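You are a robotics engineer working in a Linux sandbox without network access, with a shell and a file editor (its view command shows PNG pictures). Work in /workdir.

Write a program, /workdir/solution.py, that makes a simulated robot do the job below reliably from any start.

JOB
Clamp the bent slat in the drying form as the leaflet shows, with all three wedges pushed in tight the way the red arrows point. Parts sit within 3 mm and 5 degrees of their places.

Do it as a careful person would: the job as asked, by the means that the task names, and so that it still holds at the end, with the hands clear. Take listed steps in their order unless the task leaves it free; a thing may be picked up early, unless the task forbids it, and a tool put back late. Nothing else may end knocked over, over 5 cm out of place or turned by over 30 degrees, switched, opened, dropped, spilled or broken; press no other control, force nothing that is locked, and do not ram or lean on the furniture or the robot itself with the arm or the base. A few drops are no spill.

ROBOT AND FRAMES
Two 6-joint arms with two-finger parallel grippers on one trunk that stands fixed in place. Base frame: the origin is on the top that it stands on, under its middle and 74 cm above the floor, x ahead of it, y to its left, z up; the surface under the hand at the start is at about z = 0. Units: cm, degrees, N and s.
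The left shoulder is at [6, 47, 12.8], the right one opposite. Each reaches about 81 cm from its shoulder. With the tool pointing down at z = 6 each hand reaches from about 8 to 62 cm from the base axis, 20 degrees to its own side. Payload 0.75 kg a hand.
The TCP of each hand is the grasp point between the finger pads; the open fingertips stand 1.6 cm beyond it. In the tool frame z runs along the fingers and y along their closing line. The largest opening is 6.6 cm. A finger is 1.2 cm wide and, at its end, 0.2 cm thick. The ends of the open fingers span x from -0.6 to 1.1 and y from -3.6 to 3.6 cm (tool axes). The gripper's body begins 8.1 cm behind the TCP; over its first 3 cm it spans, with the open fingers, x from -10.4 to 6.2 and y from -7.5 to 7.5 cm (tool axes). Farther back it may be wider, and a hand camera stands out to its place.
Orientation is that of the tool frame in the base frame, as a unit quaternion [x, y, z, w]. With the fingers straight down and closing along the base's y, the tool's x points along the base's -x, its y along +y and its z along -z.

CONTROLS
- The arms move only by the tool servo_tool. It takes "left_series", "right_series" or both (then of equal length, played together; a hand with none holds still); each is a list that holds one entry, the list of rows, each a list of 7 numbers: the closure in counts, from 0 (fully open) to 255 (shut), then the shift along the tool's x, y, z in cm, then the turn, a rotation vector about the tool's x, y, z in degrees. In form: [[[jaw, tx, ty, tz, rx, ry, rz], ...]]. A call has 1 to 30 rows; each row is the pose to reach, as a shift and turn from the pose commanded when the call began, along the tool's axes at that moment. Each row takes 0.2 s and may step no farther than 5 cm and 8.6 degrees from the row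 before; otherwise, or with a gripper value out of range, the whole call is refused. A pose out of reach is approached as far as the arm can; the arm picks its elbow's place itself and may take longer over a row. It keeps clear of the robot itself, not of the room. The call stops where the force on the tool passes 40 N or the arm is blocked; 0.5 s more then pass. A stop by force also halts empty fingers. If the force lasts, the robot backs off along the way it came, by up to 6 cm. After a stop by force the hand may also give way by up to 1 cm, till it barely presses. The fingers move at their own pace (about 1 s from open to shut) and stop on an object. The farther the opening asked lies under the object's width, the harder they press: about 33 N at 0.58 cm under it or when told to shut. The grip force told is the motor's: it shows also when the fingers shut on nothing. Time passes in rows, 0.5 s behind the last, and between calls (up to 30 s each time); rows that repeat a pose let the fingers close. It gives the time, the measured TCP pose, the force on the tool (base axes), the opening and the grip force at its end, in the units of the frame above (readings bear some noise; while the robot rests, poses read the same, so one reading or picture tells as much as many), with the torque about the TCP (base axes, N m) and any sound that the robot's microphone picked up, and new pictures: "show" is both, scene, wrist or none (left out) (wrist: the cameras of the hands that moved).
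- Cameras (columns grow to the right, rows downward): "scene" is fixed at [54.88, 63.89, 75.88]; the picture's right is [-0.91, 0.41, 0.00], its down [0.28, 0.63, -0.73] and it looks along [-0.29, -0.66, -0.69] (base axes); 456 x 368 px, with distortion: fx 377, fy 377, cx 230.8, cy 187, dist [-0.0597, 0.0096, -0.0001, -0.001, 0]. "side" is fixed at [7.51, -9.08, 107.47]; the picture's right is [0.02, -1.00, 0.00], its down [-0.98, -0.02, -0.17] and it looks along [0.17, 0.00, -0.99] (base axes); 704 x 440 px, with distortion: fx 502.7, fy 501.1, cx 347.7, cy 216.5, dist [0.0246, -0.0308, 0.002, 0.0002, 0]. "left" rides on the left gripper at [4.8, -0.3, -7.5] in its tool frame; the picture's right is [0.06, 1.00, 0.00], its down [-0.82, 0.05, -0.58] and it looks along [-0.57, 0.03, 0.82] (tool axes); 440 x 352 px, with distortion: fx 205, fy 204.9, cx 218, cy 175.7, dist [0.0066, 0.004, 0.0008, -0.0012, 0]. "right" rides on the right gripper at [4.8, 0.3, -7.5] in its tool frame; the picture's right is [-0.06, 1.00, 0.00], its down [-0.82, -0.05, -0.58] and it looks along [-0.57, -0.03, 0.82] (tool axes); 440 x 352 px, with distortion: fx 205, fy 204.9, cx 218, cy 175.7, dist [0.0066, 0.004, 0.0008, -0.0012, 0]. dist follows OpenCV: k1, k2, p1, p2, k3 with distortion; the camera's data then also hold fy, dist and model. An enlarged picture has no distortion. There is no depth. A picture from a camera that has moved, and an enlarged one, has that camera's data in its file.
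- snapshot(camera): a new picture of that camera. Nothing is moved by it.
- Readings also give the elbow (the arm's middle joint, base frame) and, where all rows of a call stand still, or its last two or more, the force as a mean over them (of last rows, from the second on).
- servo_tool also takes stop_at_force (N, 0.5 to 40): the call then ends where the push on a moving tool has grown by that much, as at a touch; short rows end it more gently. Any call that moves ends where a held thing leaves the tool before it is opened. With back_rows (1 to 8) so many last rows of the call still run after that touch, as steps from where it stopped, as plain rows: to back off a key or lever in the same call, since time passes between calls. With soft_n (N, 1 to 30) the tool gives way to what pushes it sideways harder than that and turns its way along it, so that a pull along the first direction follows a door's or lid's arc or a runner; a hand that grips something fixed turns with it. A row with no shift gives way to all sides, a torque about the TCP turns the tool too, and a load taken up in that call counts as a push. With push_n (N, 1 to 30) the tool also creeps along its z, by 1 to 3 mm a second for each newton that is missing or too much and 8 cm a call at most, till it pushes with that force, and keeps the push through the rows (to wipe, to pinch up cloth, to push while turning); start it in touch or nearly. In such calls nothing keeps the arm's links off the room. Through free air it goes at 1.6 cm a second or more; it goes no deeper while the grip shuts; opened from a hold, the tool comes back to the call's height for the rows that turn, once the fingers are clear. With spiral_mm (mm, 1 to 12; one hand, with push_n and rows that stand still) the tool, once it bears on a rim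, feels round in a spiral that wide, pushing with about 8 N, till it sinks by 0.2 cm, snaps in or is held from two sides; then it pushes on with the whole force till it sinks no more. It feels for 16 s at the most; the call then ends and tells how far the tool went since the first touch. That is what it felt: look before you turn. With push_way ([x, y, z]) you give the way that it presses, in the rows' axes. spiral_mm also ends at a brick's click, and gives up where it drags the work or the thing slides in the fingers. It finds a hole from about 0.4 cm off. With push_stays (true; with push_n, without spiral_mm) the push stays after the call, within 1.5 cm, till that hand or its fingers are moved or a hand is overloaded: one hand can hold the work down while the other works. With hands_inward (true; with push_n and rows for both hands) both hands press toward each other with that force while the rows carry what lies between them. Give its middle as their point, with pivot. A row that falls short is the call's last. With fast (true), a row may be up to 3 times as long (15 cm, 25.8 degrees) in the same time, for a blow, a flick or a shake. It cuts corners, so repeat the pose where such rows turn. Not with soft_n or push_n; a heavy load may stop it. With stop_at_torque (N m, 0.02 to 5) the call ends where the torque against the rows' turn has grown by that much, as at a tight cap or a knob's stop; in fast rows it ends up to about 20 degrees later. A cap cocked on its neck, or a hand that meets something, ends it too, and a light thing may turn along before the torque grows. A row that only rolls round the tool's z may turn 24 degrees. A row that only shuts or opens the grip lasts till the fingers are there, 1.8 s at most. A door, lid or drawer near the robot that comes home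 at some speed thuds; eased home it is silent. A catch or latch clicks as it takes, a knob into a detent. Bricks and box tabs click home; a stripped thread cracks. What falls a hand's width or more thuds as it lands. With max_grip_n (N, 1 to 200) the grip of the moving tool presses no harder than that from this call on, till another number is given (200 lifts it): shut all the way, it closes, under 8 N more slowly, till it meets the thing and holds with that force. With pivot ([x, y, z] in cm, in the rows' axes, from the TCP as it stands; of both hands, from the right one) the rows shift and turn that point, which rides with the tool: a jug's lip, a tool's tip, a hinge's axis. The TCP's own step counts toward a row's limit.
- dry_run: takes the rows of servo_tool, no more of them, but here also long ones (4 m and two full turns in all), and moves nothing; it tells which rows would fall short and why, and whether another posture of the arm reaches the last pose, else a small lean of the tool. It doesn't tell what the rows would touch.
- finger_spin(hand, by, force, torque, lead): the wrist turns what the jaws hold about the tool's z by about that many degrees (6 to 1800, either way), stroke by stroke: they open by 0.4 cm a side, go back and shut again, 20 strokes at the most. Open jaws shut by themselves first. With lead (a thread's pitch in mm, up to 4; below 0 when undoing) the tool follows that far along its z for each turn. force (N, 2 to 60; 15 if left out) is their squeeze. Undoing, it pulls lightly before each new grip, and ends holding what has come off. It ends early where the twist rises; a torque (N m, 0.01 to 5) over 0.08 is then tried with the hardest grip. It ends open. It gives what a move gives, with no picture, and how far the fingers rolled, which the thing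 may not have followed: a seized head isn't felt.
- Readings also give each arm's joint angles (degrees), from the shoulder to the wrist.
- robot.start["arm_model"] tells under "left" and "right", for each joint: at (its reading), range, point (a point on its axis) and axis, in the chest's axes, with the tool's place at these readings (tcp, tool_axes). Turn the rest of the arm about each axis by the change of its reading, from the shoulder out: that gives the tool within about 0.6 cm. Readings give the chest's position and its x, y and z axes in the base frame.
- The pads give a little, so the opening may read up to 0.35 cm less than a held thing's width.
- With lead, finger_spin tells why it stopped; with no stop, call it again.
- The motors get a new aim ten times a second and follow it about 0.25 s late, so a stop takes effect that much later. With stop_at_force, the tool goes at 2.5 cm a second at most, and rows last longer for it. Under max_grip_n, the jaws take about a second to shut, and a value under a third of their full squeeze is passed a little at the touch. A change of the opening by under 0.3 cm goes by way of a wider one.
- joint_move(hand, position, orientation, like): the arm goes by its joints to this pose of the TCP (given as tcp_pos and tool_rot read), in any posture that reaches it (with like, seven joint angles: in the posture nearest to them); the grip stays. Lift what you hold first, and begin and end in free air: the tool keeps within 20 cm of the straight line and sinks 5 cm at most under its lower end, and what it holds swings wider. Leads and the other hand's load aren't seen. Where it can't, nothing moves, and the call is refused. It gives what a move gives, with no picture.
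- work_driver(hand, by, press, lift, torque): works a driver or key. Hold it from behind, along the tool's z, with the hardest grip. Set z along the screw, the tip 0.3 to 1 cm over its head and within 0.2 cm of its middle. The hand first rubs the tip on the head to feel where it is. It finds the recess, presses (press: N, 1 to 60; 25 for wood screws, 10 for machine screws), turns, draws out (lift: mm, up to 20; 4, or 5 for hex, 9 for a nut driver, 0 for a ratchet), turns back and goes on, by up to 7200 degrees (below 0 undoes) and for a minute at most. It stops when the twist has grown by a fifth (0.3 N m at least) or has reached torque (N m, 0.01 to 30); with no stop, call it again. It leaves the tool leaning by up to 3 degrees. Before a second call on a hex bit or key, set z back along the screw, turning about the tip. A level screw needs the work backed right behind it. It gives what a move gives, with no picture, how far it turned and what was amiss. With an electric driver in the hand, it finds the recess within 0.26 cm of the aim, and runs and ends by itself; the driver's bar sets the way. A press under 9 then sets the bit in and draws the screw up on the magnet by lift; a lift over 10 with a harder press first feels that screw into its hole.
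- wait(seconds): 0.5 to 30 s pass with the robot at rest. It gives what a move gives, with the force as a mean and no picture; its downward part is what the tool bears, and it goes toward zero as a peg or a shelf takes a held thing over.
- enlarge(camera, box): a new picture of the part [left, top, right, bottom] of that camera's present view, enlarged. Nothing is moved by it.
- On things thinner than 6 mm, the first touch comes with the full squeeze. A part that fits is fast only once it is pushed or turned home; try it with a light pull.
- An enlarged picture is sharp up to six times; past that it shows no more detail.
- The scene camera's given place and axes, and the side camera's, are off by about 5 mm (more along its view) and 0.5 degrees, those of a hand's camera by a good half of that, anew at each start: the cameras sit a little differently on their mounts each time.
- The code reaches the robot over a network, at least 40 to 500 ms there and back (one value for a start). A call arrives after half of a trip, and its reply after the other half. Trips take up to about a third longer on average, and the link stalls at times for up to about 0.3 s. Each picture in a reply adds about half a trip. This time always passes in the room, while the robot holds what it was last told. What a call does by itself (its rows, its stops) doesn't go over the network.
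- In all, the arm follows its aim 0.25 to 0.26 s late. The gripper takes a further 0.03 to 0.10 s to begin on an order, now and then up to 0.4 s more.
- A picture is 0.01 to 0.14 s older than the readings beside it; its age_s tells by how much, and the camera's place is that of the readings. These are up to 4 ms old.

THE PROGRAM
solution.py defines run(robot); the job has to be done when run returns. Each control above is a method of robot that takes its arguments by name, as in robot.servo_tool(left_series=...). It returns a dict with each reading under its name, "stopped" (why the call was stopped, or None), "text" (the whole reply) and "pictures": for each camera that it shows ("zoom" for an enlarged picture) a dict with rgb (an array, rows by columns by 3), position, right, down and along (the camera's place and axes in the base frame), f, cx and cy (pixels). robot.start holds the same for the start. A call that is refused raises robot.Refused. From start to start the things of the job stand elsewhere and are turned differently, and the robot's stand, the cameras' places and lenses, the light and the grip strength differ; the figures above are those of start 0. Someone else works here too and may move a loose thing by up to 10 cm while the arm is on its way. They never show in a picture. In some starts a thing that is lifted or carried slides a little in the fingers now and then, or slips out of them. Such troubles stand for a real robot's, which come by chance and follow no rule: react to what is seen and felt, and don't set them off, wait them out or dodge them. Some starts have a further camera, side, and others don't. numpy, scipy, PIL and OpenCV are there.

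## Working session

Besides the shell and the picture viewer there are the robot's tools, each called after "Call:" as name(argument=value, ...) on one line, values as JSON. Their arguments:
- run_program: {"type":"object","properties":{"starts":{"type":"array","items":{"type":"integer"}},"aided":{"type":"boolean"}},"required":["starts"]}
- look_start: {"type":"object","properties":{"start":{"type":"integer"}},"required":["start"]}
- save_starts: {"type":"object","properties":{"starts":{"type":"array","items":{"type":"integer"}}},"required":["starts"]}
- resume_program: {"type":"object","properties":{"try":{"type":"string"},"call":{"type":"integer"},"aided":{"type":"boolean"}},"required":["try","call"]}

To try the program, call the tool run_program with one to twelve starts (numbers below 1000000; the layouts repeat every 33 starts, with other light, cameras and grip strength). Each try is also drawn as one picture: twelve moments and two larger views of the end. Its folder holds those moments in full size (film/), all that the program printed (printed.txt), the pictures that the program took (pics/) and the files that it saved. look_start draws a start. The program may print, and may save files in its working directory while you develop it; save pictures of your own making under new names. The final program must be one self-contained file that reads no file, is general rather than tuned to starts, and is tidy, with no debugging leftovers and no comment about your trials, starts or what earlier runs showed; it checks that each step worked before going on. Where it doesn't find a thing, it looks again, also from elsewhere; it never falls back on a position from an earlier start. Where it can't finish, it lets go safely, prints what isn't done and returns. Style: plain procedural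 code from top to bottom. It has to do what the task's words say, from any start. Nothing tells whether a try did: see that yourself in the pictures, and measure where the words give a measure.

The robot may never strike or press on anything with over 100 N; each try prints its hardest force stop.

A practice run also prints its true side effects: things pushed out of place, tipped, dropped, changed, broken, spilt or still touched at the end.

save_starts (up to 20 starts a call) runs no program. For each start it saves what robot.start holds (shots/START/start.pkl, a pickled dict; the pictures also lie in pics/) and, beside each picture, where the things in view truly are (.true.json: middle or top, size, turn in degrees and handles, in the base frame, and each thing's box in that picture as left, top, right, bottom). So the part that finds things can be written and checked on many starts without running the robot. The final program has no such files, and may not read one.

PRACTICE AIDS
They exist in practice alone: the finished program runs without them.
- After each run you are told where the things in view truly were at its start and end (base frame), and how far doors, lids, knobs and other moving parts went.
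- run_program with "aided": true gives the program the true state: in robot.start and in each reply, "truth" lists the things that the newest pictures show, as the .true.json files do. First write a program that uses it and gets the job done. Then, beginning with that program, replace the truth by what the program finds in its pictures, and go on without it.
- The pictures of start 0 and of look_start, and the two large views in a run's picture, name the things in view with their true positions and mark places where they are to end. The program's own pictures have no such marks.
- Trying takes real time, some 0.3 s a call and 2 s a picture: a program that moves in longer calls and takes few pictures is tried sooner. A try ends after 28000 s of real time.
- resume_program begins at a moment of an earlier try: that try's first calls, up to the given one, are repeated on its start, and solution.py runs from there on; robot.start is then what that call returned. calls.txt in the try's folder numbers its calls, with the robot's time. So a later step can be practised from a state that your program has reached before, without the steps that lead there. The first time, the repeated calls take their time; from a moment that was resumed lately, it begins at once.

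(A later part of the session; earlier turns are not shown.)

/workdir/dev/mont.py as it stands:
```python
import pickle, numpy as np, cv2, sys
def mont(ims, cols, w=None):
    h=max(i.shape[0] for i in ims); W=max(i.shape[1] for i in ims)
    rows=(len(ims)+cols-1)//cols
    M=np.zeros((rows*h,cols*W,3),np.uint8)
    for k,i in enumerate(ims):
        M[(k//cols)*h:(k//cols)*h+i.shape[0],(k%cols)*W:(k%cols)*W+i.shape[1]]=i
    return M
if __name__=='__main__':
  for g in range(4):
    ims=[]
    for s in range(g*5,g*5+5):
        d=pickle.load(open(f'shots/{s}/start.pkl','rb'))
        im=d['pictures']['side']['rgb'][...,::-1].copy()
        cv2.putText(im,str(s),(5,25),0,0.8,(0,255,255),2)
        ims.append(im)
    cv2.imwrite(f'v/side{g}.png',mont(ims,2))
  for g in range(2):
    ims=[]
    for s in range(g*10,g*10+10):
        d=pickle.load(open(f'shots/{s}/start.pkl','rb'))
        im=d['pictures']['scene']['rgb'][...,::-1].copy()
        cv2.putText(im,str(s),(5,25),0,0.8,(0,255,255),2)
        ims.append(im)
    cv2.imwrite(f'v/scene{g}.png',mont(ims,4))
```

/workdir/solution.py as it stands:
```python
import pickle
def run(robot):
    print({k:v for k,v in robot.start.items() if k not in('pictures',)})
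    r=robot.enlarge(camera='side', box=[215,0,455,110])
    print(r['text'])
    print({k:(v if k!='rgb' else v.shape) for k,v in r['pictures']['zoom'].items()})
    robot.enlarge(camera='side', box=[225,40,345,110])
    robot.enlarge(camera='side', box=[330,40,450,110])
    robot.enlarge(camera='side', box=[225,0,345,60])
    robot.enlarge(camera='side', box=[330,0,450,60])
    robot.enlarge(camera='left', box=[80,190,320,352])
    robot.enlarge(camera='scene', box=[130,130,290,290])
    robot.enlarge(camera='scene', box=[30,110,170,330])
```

View /workdir/v/scene0.png

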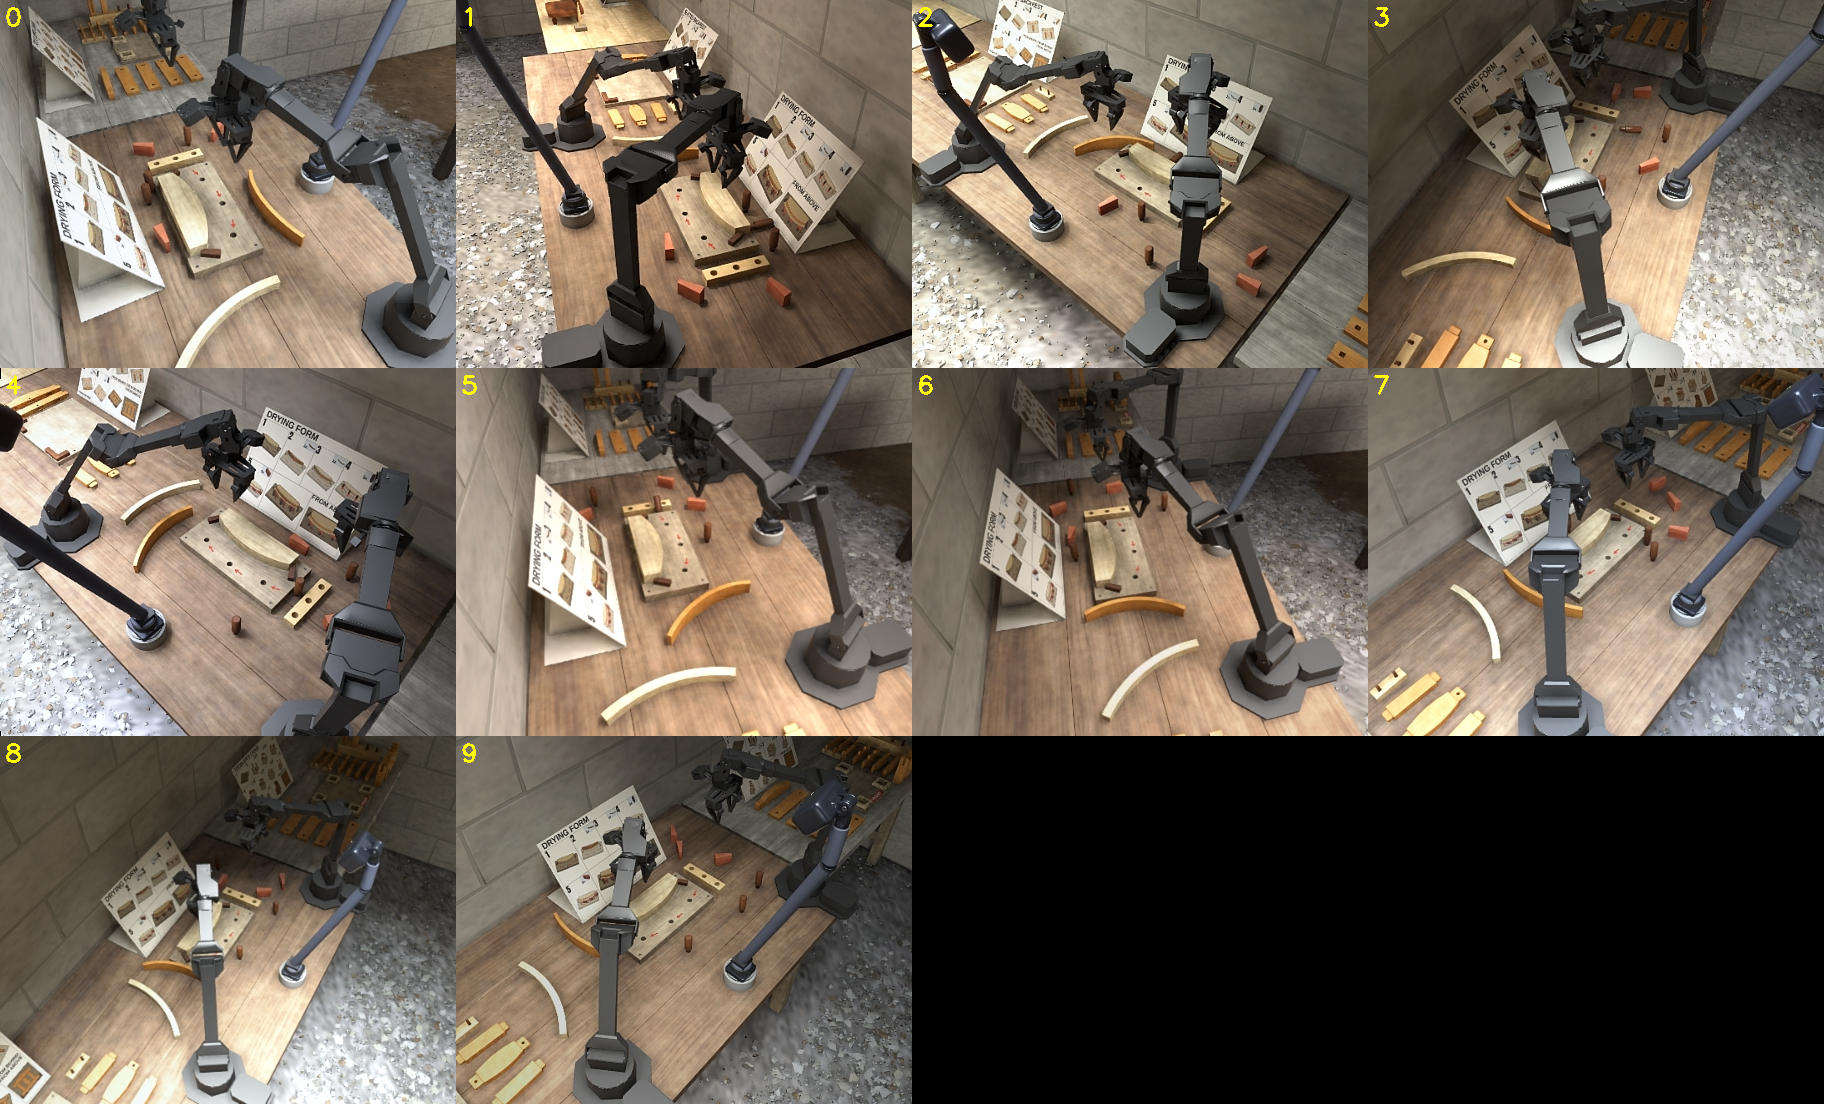

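View /workdir/v/scene1.png

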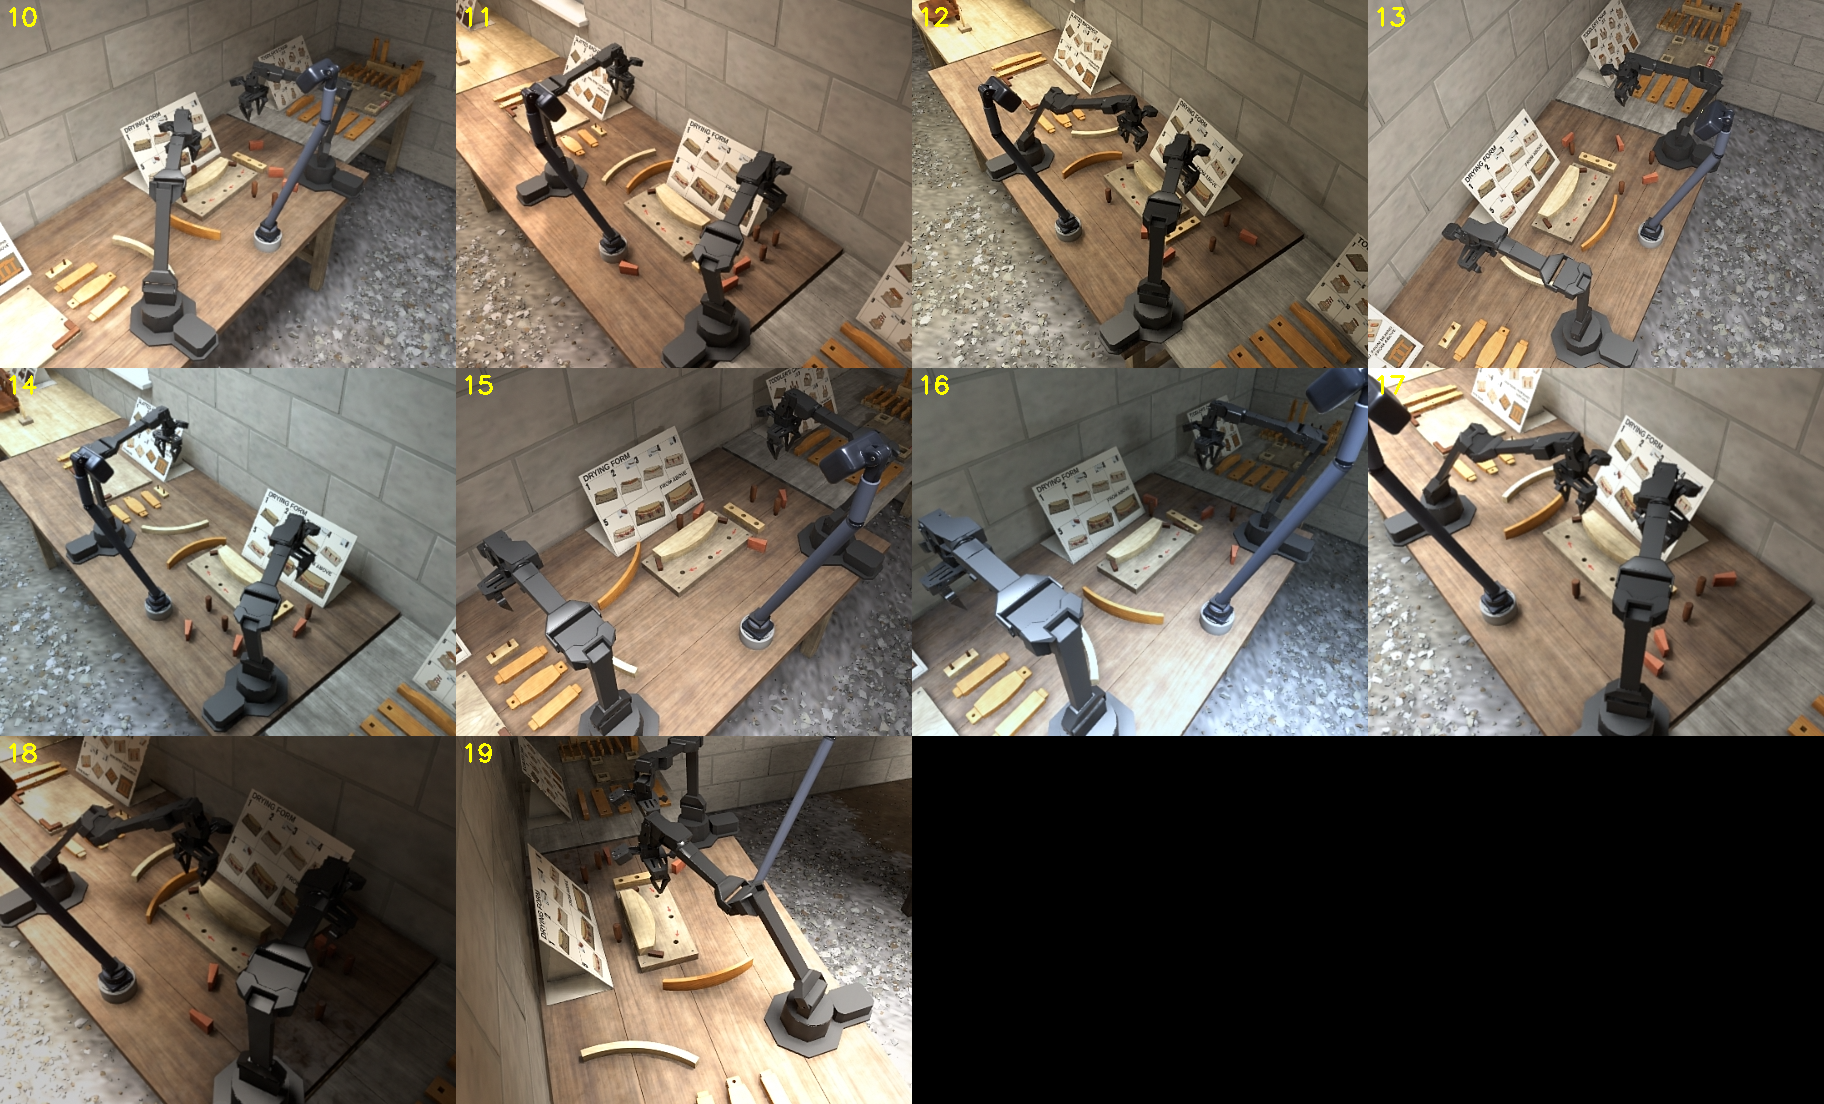

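View /workdir/v/side0.png

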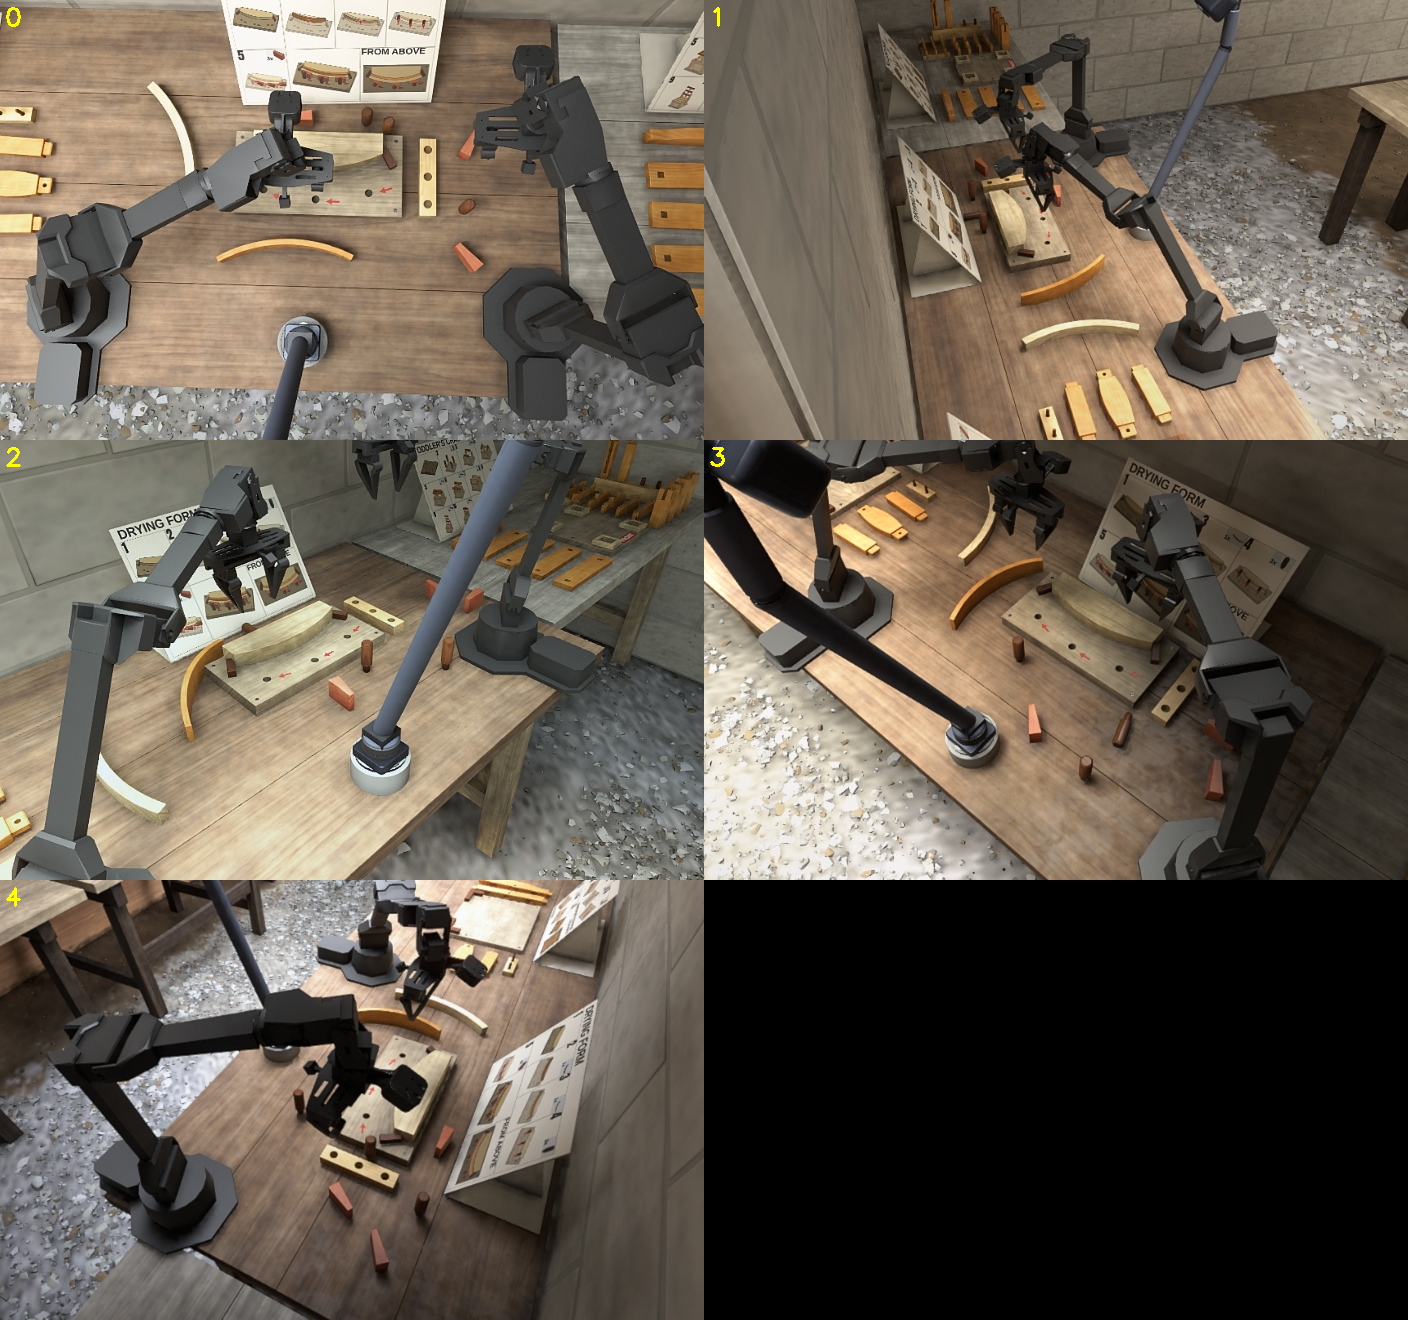

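```bash
cd /workdir; cat > dev/base0.py <<'EOF'
import pickle, numpy as np, cv2
from scipy.spatial.transform import Rotation as Rot
LOG=[]
def T(R,p):
    M=np.eye(4); M[:3,:3]=R; M[:3,3]=p; return M
def rz(a): return Rot.from_euler('z',a,degrees=True).as_matrix()
def ry(a): return Rot.from_euler('y',a,degrees=True).as_matrix()
def rx(a): return Rot.from_euler('x',a,degrees=True).as_matrix()
DOWN=np.diag([-1.,1,-1])
def down(yaw=0,tilt=0): return rz(yaw)@DOWN@ry(tilt)
def meas(r,h): return T(Rot.from_quat(r[h+'_tool_rot']).as_matrix(),r[h+'_tcp_pos'])
CMD={}; JAW={'left':0,'right':0}
def init(robot):
    for h in('left','right'): CMD[h]=meas(robot.start,h)
    LOG.append(('start',robot.start))
def move(robot,h,P,jaw=None,step=4.5,hold=0,**kw):
    if jaw is not None: JAW[h]=jaw
    D=np.linalg.inv(CMD[h])@P
    rv=Rot.from_matrix(D[:3,:3]).as_rotvec(degrees=True)
    n=int(max(1,np.ceil(np.linalg.norm(D[:3,3])/step),np.ceil(np.linalg.norm(rv)/8)))
    rows=[[JAW[h],*map(float,D[:3,3]*k/n),*map(float,rv*k/n)] for k in range(1,n+1)]
    rows+= [rows[-1]]*hold
    r=robot.servo_tool(**{h+'_series':[rows]},**kw)
    CMD[h]=P.copy()
    M=meas(r,h)
    print(h,'t',r['time_s'],'cmd',np.round(P[:3,3],2),'err',np.round(M[:3,3]-P[:3,3],2),np.round(Rot.from_matrix(M[:3,:3]@P[:3,:3].T).as_rotvec(degrees=True),1),'F',r[h+'_contact_force'],'w',r[h+'_grip_width'],r['stopped'])
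    LOG.append(('move',h,P.copy(),r))
    return r
def zoom(robot,c,box):
    r=robot.enlarge(camera=c,box=[float(b) for b in box]); LOG.append(('zoom',c,box,r)); return r
def snap(robot,c):
    r=robot.snapshot(camera=c); LOG.append(('snap',c,r)); return r
def save(): pickle.dump(LOG,open('log.pkl','wb'))
EOF
cat dev/base0.py > solution.py; cat >> solution.py <<'EOF'
def run(robot):
    init(robot)
    move(robot,'left',T(down(0),[30,45,30]))
    move(robot,'right',T(down(0),[25,-60,30]))
    r=snap(robot,'side'); print(r['text']); print(r.keys())
    zoom(robot,'side',[228,115,412,230])
    zoom(robot,'side',[228,115,335,182]);zoom(robot,'side',[305,115,412,182])
    zoom(robot,'side',[228,160,335,227]);zoom(robot,'side',[305,160,412,227])
    zoom(robot,'side',[205,200,365,300])
    zoom(robot,'side',[100,70,280,200])
    zoom(robot,'side',[400,120,510,220])
    zoom(robot,'side',[420,220,520,282])
    zoom(robot,'scene',[175,210,260,285])
    zoom(robot,'scene',[125,135,210,215])
    for x,y,z,yaw,t in [(28,2,30,0,0),(28,2,30,0,35),(25,5,20,0,20),(28,5,14,0,0),(28,5,20,-60,0),(28,5,20,-90,20),(30,5,20,180,0)]:
        r=move(robot,'left',T(down(yaw,t),[x,y,z]),show='wrist')
    print(r['text'])
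    save()
EOF
```

```text
(no output)
```

Call:
run_program(starts=[0], aided=true)

```text
start 0: the program ran to its end; ended at 25 s after 21 calls; force stops 0; side effects: none; picture: runs/003_start0/film.png
truly, at the start (base frame, cm): bent slat middle [18.2, 4.5, 2.6], turned 92.0 degrees; curved clamping block middle [41.2, 29.2, 1.5], turned 21.0 degrees; bench dog middle [45.4, -16.2, 3.8], turned 171.0 degrees; wedge middle [18.1, -33.1, 2.1], turned -138.0 degrees; bench dog middle [28.2, -32.7, 3.8], turned 45.0 degrees; wedge middle [42.7, -34.1, 2.1], turned 153.0 degrees; bench dog middle [47.3, -11.7, 3.8], turned 113.0 degrees; wedge middle [47.4, 3.3, 2.1], turned -85.0 degrees; dog stand middle [35.0, -25.0, 1.3], turned -90.0 degrees; leaflet middle [61.4, -4.6, 13.3], turned -88.0 degrees
truly, at the end (base frame, cm): bent slat middle [18.2, 4.5, 2.6], turned 92.0 degrees; curved clamping block middle [41.2, 29.2, 1.5], turned 21.0 degrees; bench dog middle [45.4, -16.2, 3.8], turned 171.0 degrees; wedge middle [18.1, -33.1, 2.1], turned -138.0 degrees; bench dog middle [28.2, -32.7, 3.8], turned 45.0 degrees; wedge middle [42.7, -34.1, 2.1], turned 153.0 degrees; bench dog middle [47.3, -11.7, 3.8], turned 113.0 degrees; wedge middle [47.4, 3.3, 2.1], turned -85.0 degrees; leaflet middle [61.4, -4.6, 13.3], turned -88.0 degrees; dog stand middle [35.0, -25.0, 1.3], turned -90.0 degrees; seat board middle [28.3, -84.5, 0.8], turned -91.0 degrees; seat board middle [19.3, -84.5, 0.8], turned -90.0 degrees; seat board middle [37.3, -84.5, 0.8], turned -89.0 degrees; seat board middle [10.3, -84.5, 0.8], turned -91.0 degrees; arched top rail middle [45.5, -84.5, 2.6], turned -91.0 degrees
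left t 2.7 cmd [30. 45. 30.] err [-0.04  0.16 -0.43] [-0.6  0.3  0.2] F [3.5, -0.5, 1.4] w 6.6 None
right t 4.8 cmd [ 25. -60.  30.] err [-0.17  0.18 -0.17] [0.7 0.  0.1] F [-1.5, 1.7, -0.4] w 6.58 None
taken
dict_keys(['stopped', 'text', 'taken', 'truth', 'pictures'])
left t 12.5 cmd [28.  2. 30.] err [-0.09  2.61  0.27] [-0.5 -0.2 -0.5] F [-3.2, 4.0, -1.1] w 6.6 None
left t 13.6 cmd [28.  2. 30.] err [-0.1   2.61  0.1 ] [ -0.4 -34.4  -0. ] F [-1.1, 2.7, -2.0] w 6.6 None
left t 15.3 cmd [25.  5. 20.] err [ 6.07  2.51 -0.61] [  0.3 -33.1  -0.1] F [3.8, -6.5, 0.7] w 6.6 None
left t 16.7 cmd [28.  5. 14.] err [8.74 2.6  3.01] [ -0.9 -33.4   0.7] F [-0.2, -0.6, 2.0] w 6.6 None
left t 19.2 cmd [28.  5. 20.] err [5.63 2.65 0.62] [  0.7 -33.6   0.1] F [1.2, -1.9, -1.8] w 6.6 None
left t 21.2 cmd [28.  5. 20.] err [5.5  2.69 1.71] [ -0.7 -33.9   0.4] F [-2.9, 7.1, -2.4] w 6.6 None
left t 24.5 cmd [30.  5. 20.] err [5.19 2.44 2.03] [  0.2 -34.    0.3] F [2.7, -6.8, 0.9] w 6.6 None
time_s: 24.5
left_tcp_pos: [35.19, 7.44, 22.03]
left_tool_rot: [0.956, 0.003, 0.292, -0.002]
left_contact_force: [2.7, -6.8, 0.9]
left_ft_torque: [0.09, -0.01, 0.05]
left_grip_width: 6.6
left_grasp_force: 0.2
left_joint angles: [65.6, 15.3, 0.0, 77.7, -32.1, 74.4, -108.7]
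left_elbow: [11.35, 34.58, 40.36]
right_tcp_pos: [24.91, -59.89, 29.87]
right_tool_rot: [-0.001, 1.0, 0.006, 0.003]
right_contact_force: [0.1, 0.5, 0.0]
right_ft_torque: [0.02, 0.05, -0.01]
right_grip_width: 6.58
right_grasp_force: 0.2
right_joint angles: [-34.9, -22.9, 0.0, 99.2, 0.8, 103.9, -34.9]
right_elbow: [0.8, -43.47, 42.94]
left joints allow a turn about the tool's z of: [60.0, -280.0]
chest position: [-0.02, 0.01, 12.81]
chest axes: [[1.0, 0.0, 0.0], [0.0, 1.0, 0.0], [0.0, 0.0, 1.0]]
```

```bash
cd /workdir; ls runs/003_start0 runs/003_start0/pics | head -70
```

```text
runs/003_start0:
calls.txt
film
film.png
log.pkl
pics
printed.txt
solution.py

runs/003_start0/pics:
000_left.json
000_left.png
000_right.json
000_right.png
000_scene.json
000_scene.png
000_side.json
000_side.png
003_side.json
003_side.png
005_zoom.json
005_zoom.png
006_zoom.json
006_zoom.png
007_zoom.json
007_zoom.png
008_zoom.json
008_zoom.png
009_zoom.json
009_zoom.png
010_zoom.json
010_zoom.png
011_zoom.json
011_zoom.png
012_zoom.json
012_zoom.png
013_zoom.json
013_zoom.png
014_zoom.json
014_zoom.png
015_zoom.json
015_zoom.png
016_left.json
016_left.png
018_left.json
018_left.png
019_left.json
019_left.png
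020_left.json
020_left.png
021_left.json
021_left.png
023_left.json
023_left.png
024_left.json
024_left.png
```

View /workdir/runs/003_start0/pics/002_zoom.png

```text
The path /workdir/runs/003_start0/pics/002_zoom.png does not exist. Please provide a valid path.
```

```bash
cd /workdir; cat > dev/m.py <<'EOF'
import sys, cv2, numpy as np
sys.path.insert(0,'/workdir/dev')
from mont import mont
# usage: m.py out cols scale files...
out,cols,sc=sys.argv[1],int(sys.argv[2]),float(sys.argv[3])
ims=[]
for f in sys.argv[4:]:
    im=cv2.imread(f); im=cv2.resize(im,None,fx=sc,fy=sc,interpolation=cv2.INTER_AREA if sc<1 else cv2.INTER_CUBIC)
    cv2.putText(im,f.split('/')[-1][:-4],(3,14),0,0.5,(0,255,255),1); ims.append(im)
cv2.imwrite(out,mont(ims,cols))
EOF
P=runs/003_start0/pics; python3 dev/m.py v/a.png 2 1 $P/005_zoom.png $P/006_zoom.png $P/007_zoom.png $P/012_zoom.png;  python3 dev/m.py v/b.png 3 1 $P/014_zoom.png $P/015_zoom.png $P/016_left.png $P/019_left.png $P/020_left.png $P/021_left.png
```

```text
(no output)
```

View /workdir/v/a.png

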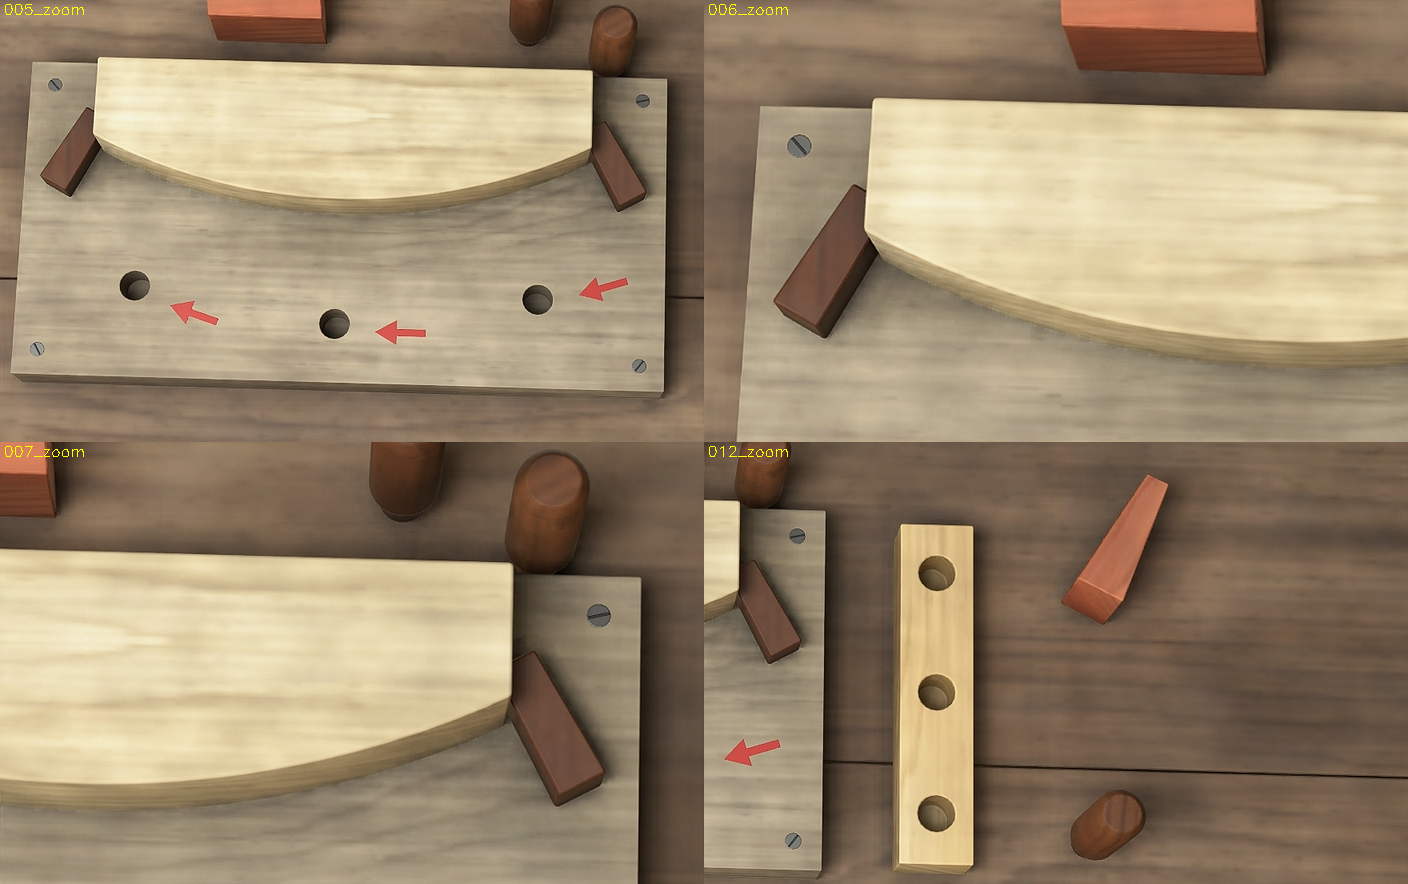

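View /workdir/v/b.png

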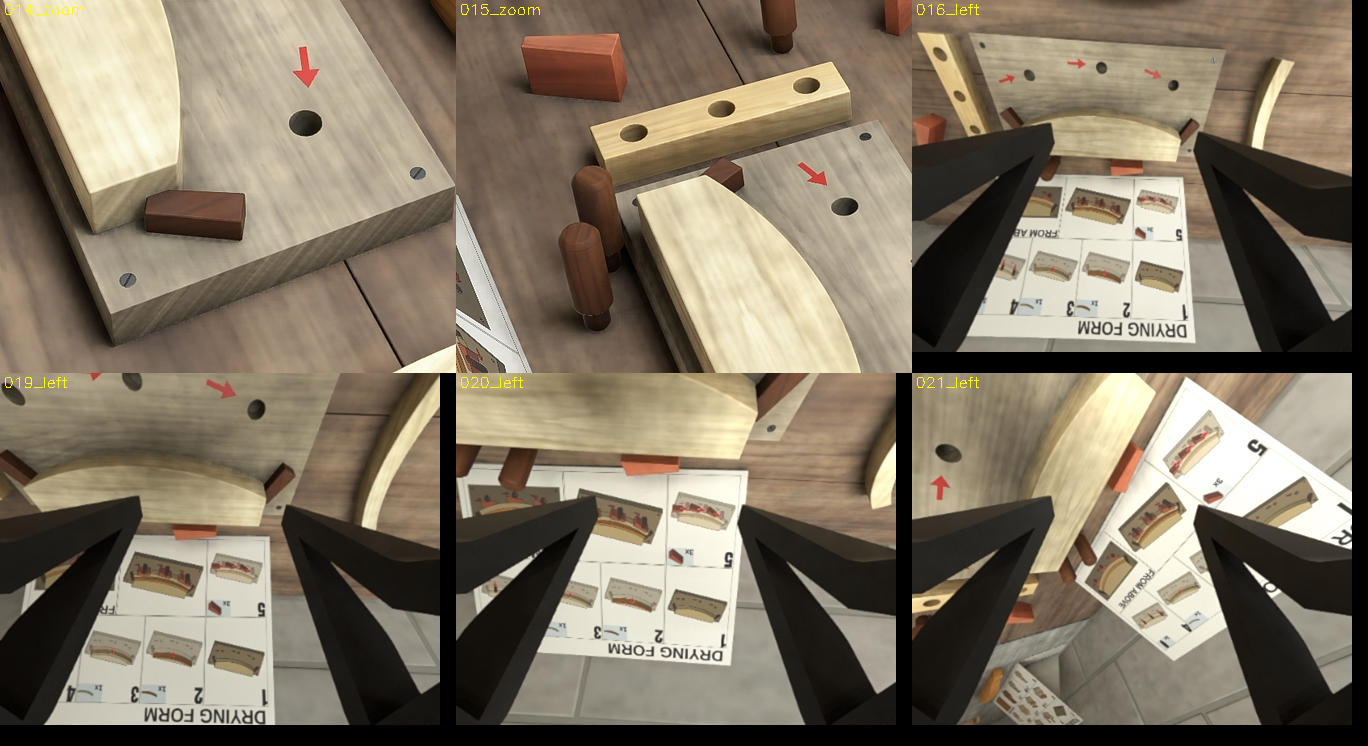

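```bash
cd /workdir; cat > dev/tri.py <<'EOF'
import json, numpy as np
np.set_printoptions(precision=2,suppress=True)
P='runs/003_start0/pics/'
def cam(n): return json.load(open(P+n+'.json'))
def ray(c,u,v):
    d=np.array(c['along'])+np.array(c['right'])*(u-c['cx'])/c['f']+np.array(c['down'])*(v-c['cy'])/c.get('fy',c['f'])
    return np.array(c['position']),d/np.linalg.norm(d)
def tri(*rs):
    A=0;b=0
    for o,d in rs:
        M=np.eye(3)-np.outer(d,d);A=A+M;b=b+M@o
    p=np.linalg.solve(A,b); return p,[round(float(np.linalg.norm(np.cross(p-o,d))),2) for o,d in rs]
def pl(c,u,v,z):
    o,d=ray(c,u,v); return o+d*(z-o[2])/d[2]
s=cam('005_zoom'); a=cam('014_zoom'); b=cam('015_zoom')
print(s,a)
print('corner',tri(ray(s,33,62),ray(a,108,312)))
print('corner bottom',tri(ray(s,33,62),ray(a,115,345)))
print('hole L',tri(ray(s,135,286),ray(a,305,122)))
print('hole R',tri(ray(s,538,299),ray(b,845-456,206)))
print('screw',tri(ray(s,55,85),ray(a,128,280)),tri(ray(s,37,349),ray(a,417,173)),tri(ray(s,639,366),ray(b,865-456,136)))
print('former',tri(ray(s,98,57),ray(a,92,193)),tri(ray(s,94,133),ray(a,177,163)),tri(ray(s,592,71),ray(b,637-456,188)),tri(ray(s,591,148),ray(b,706-456,176)))
print('stop',tri(ray(s,41,175),ray(a,245,210)),tri(ray(s,66,190),ray(a,244,193)))
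c=cam('012_zoom')
print('stand',[pl(c,u-704,v-442,2.6) for u,v in[(901,524),(973,526),(973,865),(899,864)]])
for n,z,pts in [('board',3,[(33,62),(667,79),(664,390),(11,373)]),('holes',3,[(135,286),(334,324),(538,299)]),('screw',3,[(55,85),(643,101),(639,366),(37,349)]),('former',6.6,[(98,57),(592,71),(591,148),(94,133),(342,198)])]:
    print(n,[pl(s,u,v,z)[:2] for u,v in pts])
EOF
python3 dev/tri.py; P=runs/003_start0/pics; python3 dev/m.py v/a.png 2 1 $P/010_zoom.png $P/011_zoom.png
```

```text
{'position': [7.51, -9.08, 107.47], 'right': [0.0242, -0.9997, 0.0], 'down': [-0.985, -0.0239, -0.171], 'along': [0.171, 0.0041, -0.9853], 'f': 1923.6, 'cx': 457.6, 'cy': 389.6, 'age_s': 0.119} {'position': [54.88, 63.89, 75.88], 'right': [-0.914, 0.4058, 0.0], 'down': [0.2794, 0.6294, -0.7251], 'along': [-0.2942, -0.6627, -0.6887], 'f': 1858.8, 'cx': 293.7, 'cy': -113.5, 'age_s': 0.132}
corner (array([43.44, 16.07,  3.22]), [0.46, 0.46])
corner bottom (array([43.74, 16.61,  1.56]), [0.77, 0.77])
hole L (array([30.63,  9.61,  3.24]), [0.43, 0.43])
hole R (array([ 30.4 , -12.75,   3.12]), [0.48, 0.48])
screw (array([42.06, 14.78,  3.22]), [0.52, 0.52]) (array([26.95, 14.82,  3.31]), [0.41, 0.41]) (array([ 26.81, -18.41,   3.18]), [0.41, 0.41])
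former (array([42.56, 11.78,  6.51]), [0.57, 0.57]) (array([38.29, 11.76,  6.47]), [0.52, 0.52]) (array([ 42.38, -15.37,   6.85]), [0.46, 0.46]) (array([ 38.18, -15.39,   6.27]), [0.48, 0.48])
stop (array([36.15, 14.78,  5.37]), [0.55, 0.55]) (array([35.58, 13.46,  4.74]), [0.47, 0.47])
stand [array([ 43.36, -23.87,   2.6 ]), array([ 43.34, -27.43,   2.6 ]), array([ 26.31, -27.33,   2.6 ]), array([ 26.28, -23.77,   2.6 ])]
board [array([43.94, 15.92]), array([ 43.8 , -20.08]), array([ 25.89, -20.02]), array([25.97, 16.02])]
holes [array([31.06,  9.44]), array([29.17, -1.7 ]), array([ 30.86, -12.99])]
screw [array([42.61, 14.59]), array([ 42.47, -18.73]), array([ 27.21, -18.63]), array([27.36, 14.67])]
former [array([43.06, 11.51]), array([ 42.91, -15.59]), array([ 38.53, -15.59]), array([38.72, 11.49]), array([35.39, -2.15])]
```

View /workdir/v/a.png

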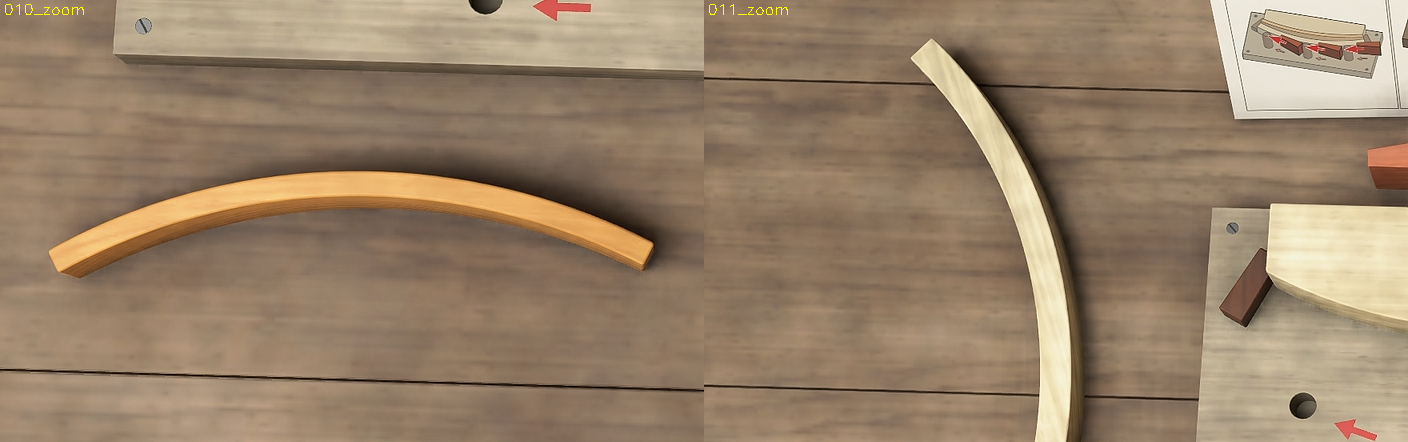

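```bash
cd /workdir; cat >> dev/base0.py <<'EOF'
SH={'left':np.array([6,47,12.8]),'right':np.array([6,-47,12.8])}
def ik(h,P):
    w=P[:3,3]-20*P[:3,2]-SH[h]
    hd=np.degrees(np.arctan2(w[1],w[0])); r=np.hypot(w[0],w[1]); d=np.linalg.norm(w)
    if d>59.8 or d<12: return None
    a=np.degrees(np.arctan2(r,w[2])-np.arccos((30.6**2+d*d-900)/(2*30.6*d)))
    b=np.degrees(np.arctan2(r-30.6*np.sin(np.radians(a)),w[2]-30.6*np.cos(np.radians(a))))
    e=Rot.from_matrix((rz(hd)@ry(b)).T@P[:3,:3]).as_euler('ZYZ',degrees=True)
    q=np.array([hd,a-11.25,b-a+11.25,*e])
    if q[1]>66 or q[1]<-98 or q[2]>170 or abs(q[3])>120 or q[4]>120 or q[4]<15 or abs(q[5])>165: return None
    return q
def path_ok(h,A,B):
    D=np.linalg.inv(A)@B; rv=Rot.from_matrix(D[:3,:3]).as_rotvec(); q0=None
    for k in np.linspace(0.05,1,20):
        q=ik(h,A@T(Rot.from_rotvec(rv*k).as_matrix(),D[:3,3]*k))
        if q is None or (q0 is not None and abs(q-q0).max()>40): return False
        q0=q
    return True
EOF
cat dev/base0.py > solution.py; cat >> solution.py <<'EOF'
def run(robot):
    init(robot)
    rng=np.random.default_rng(1)
    st=[t for t in robot.start['truth'] if t['name']=='dog stand'][0]['centre']
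    F=np.array([st[0],st[1]+23.5,3])
    park={'left':T(down(0),[30,45,30]),'right':T(down(0),[28,-50,30])}
    for h in park: move(robot,h,park[h])
    for h in('left','right'):
        n=0
        while n<22:
            yaw=rng.uniform(-180,180); tilt=rng.uniform(-35,15); R=down(yaw,tilt)@rx(rng.uniform(-10,10))
            along=R@np.array([-0.3,0,0.95]); dist=rng.uniform(18,36)
            cam=F+[rng.uniform(-7,0),rng.uniform(-5,5),0]-along*dist
            P=T(R,cam-R@[4.8,0,-7.5])
            body=(P@np.array([[x,y,-8.1,1] for x in(-10.4,6.2) for y in(-7.5,7.5)]).T).T
            if P[2,3]<13 or body[:,2].min()<14 or body[:,0].max()>st[0]+12 or P[0,3]<st[0]-18 or not path_ok(h,CMD[h],P): continue
            r=move(robot,h,P,show='wrist',hold=1); n+=1
            if n%5==0:
                zoom(robot,h,[0,0,220,176]); zoom(robot,h,[220,0,440,176])
        r=robot.joint_move(hand=h,position=list(map(float,park[h][:3,3])),orientation=list(map(float,Rot.from_matrix(park[h][:3,:3]).as_quat())),like=[0,0,0,90,0,90,0]); CMD[h]=park[h]; print(r['text'])
    save()
EOF
```

```text
(no output)
```

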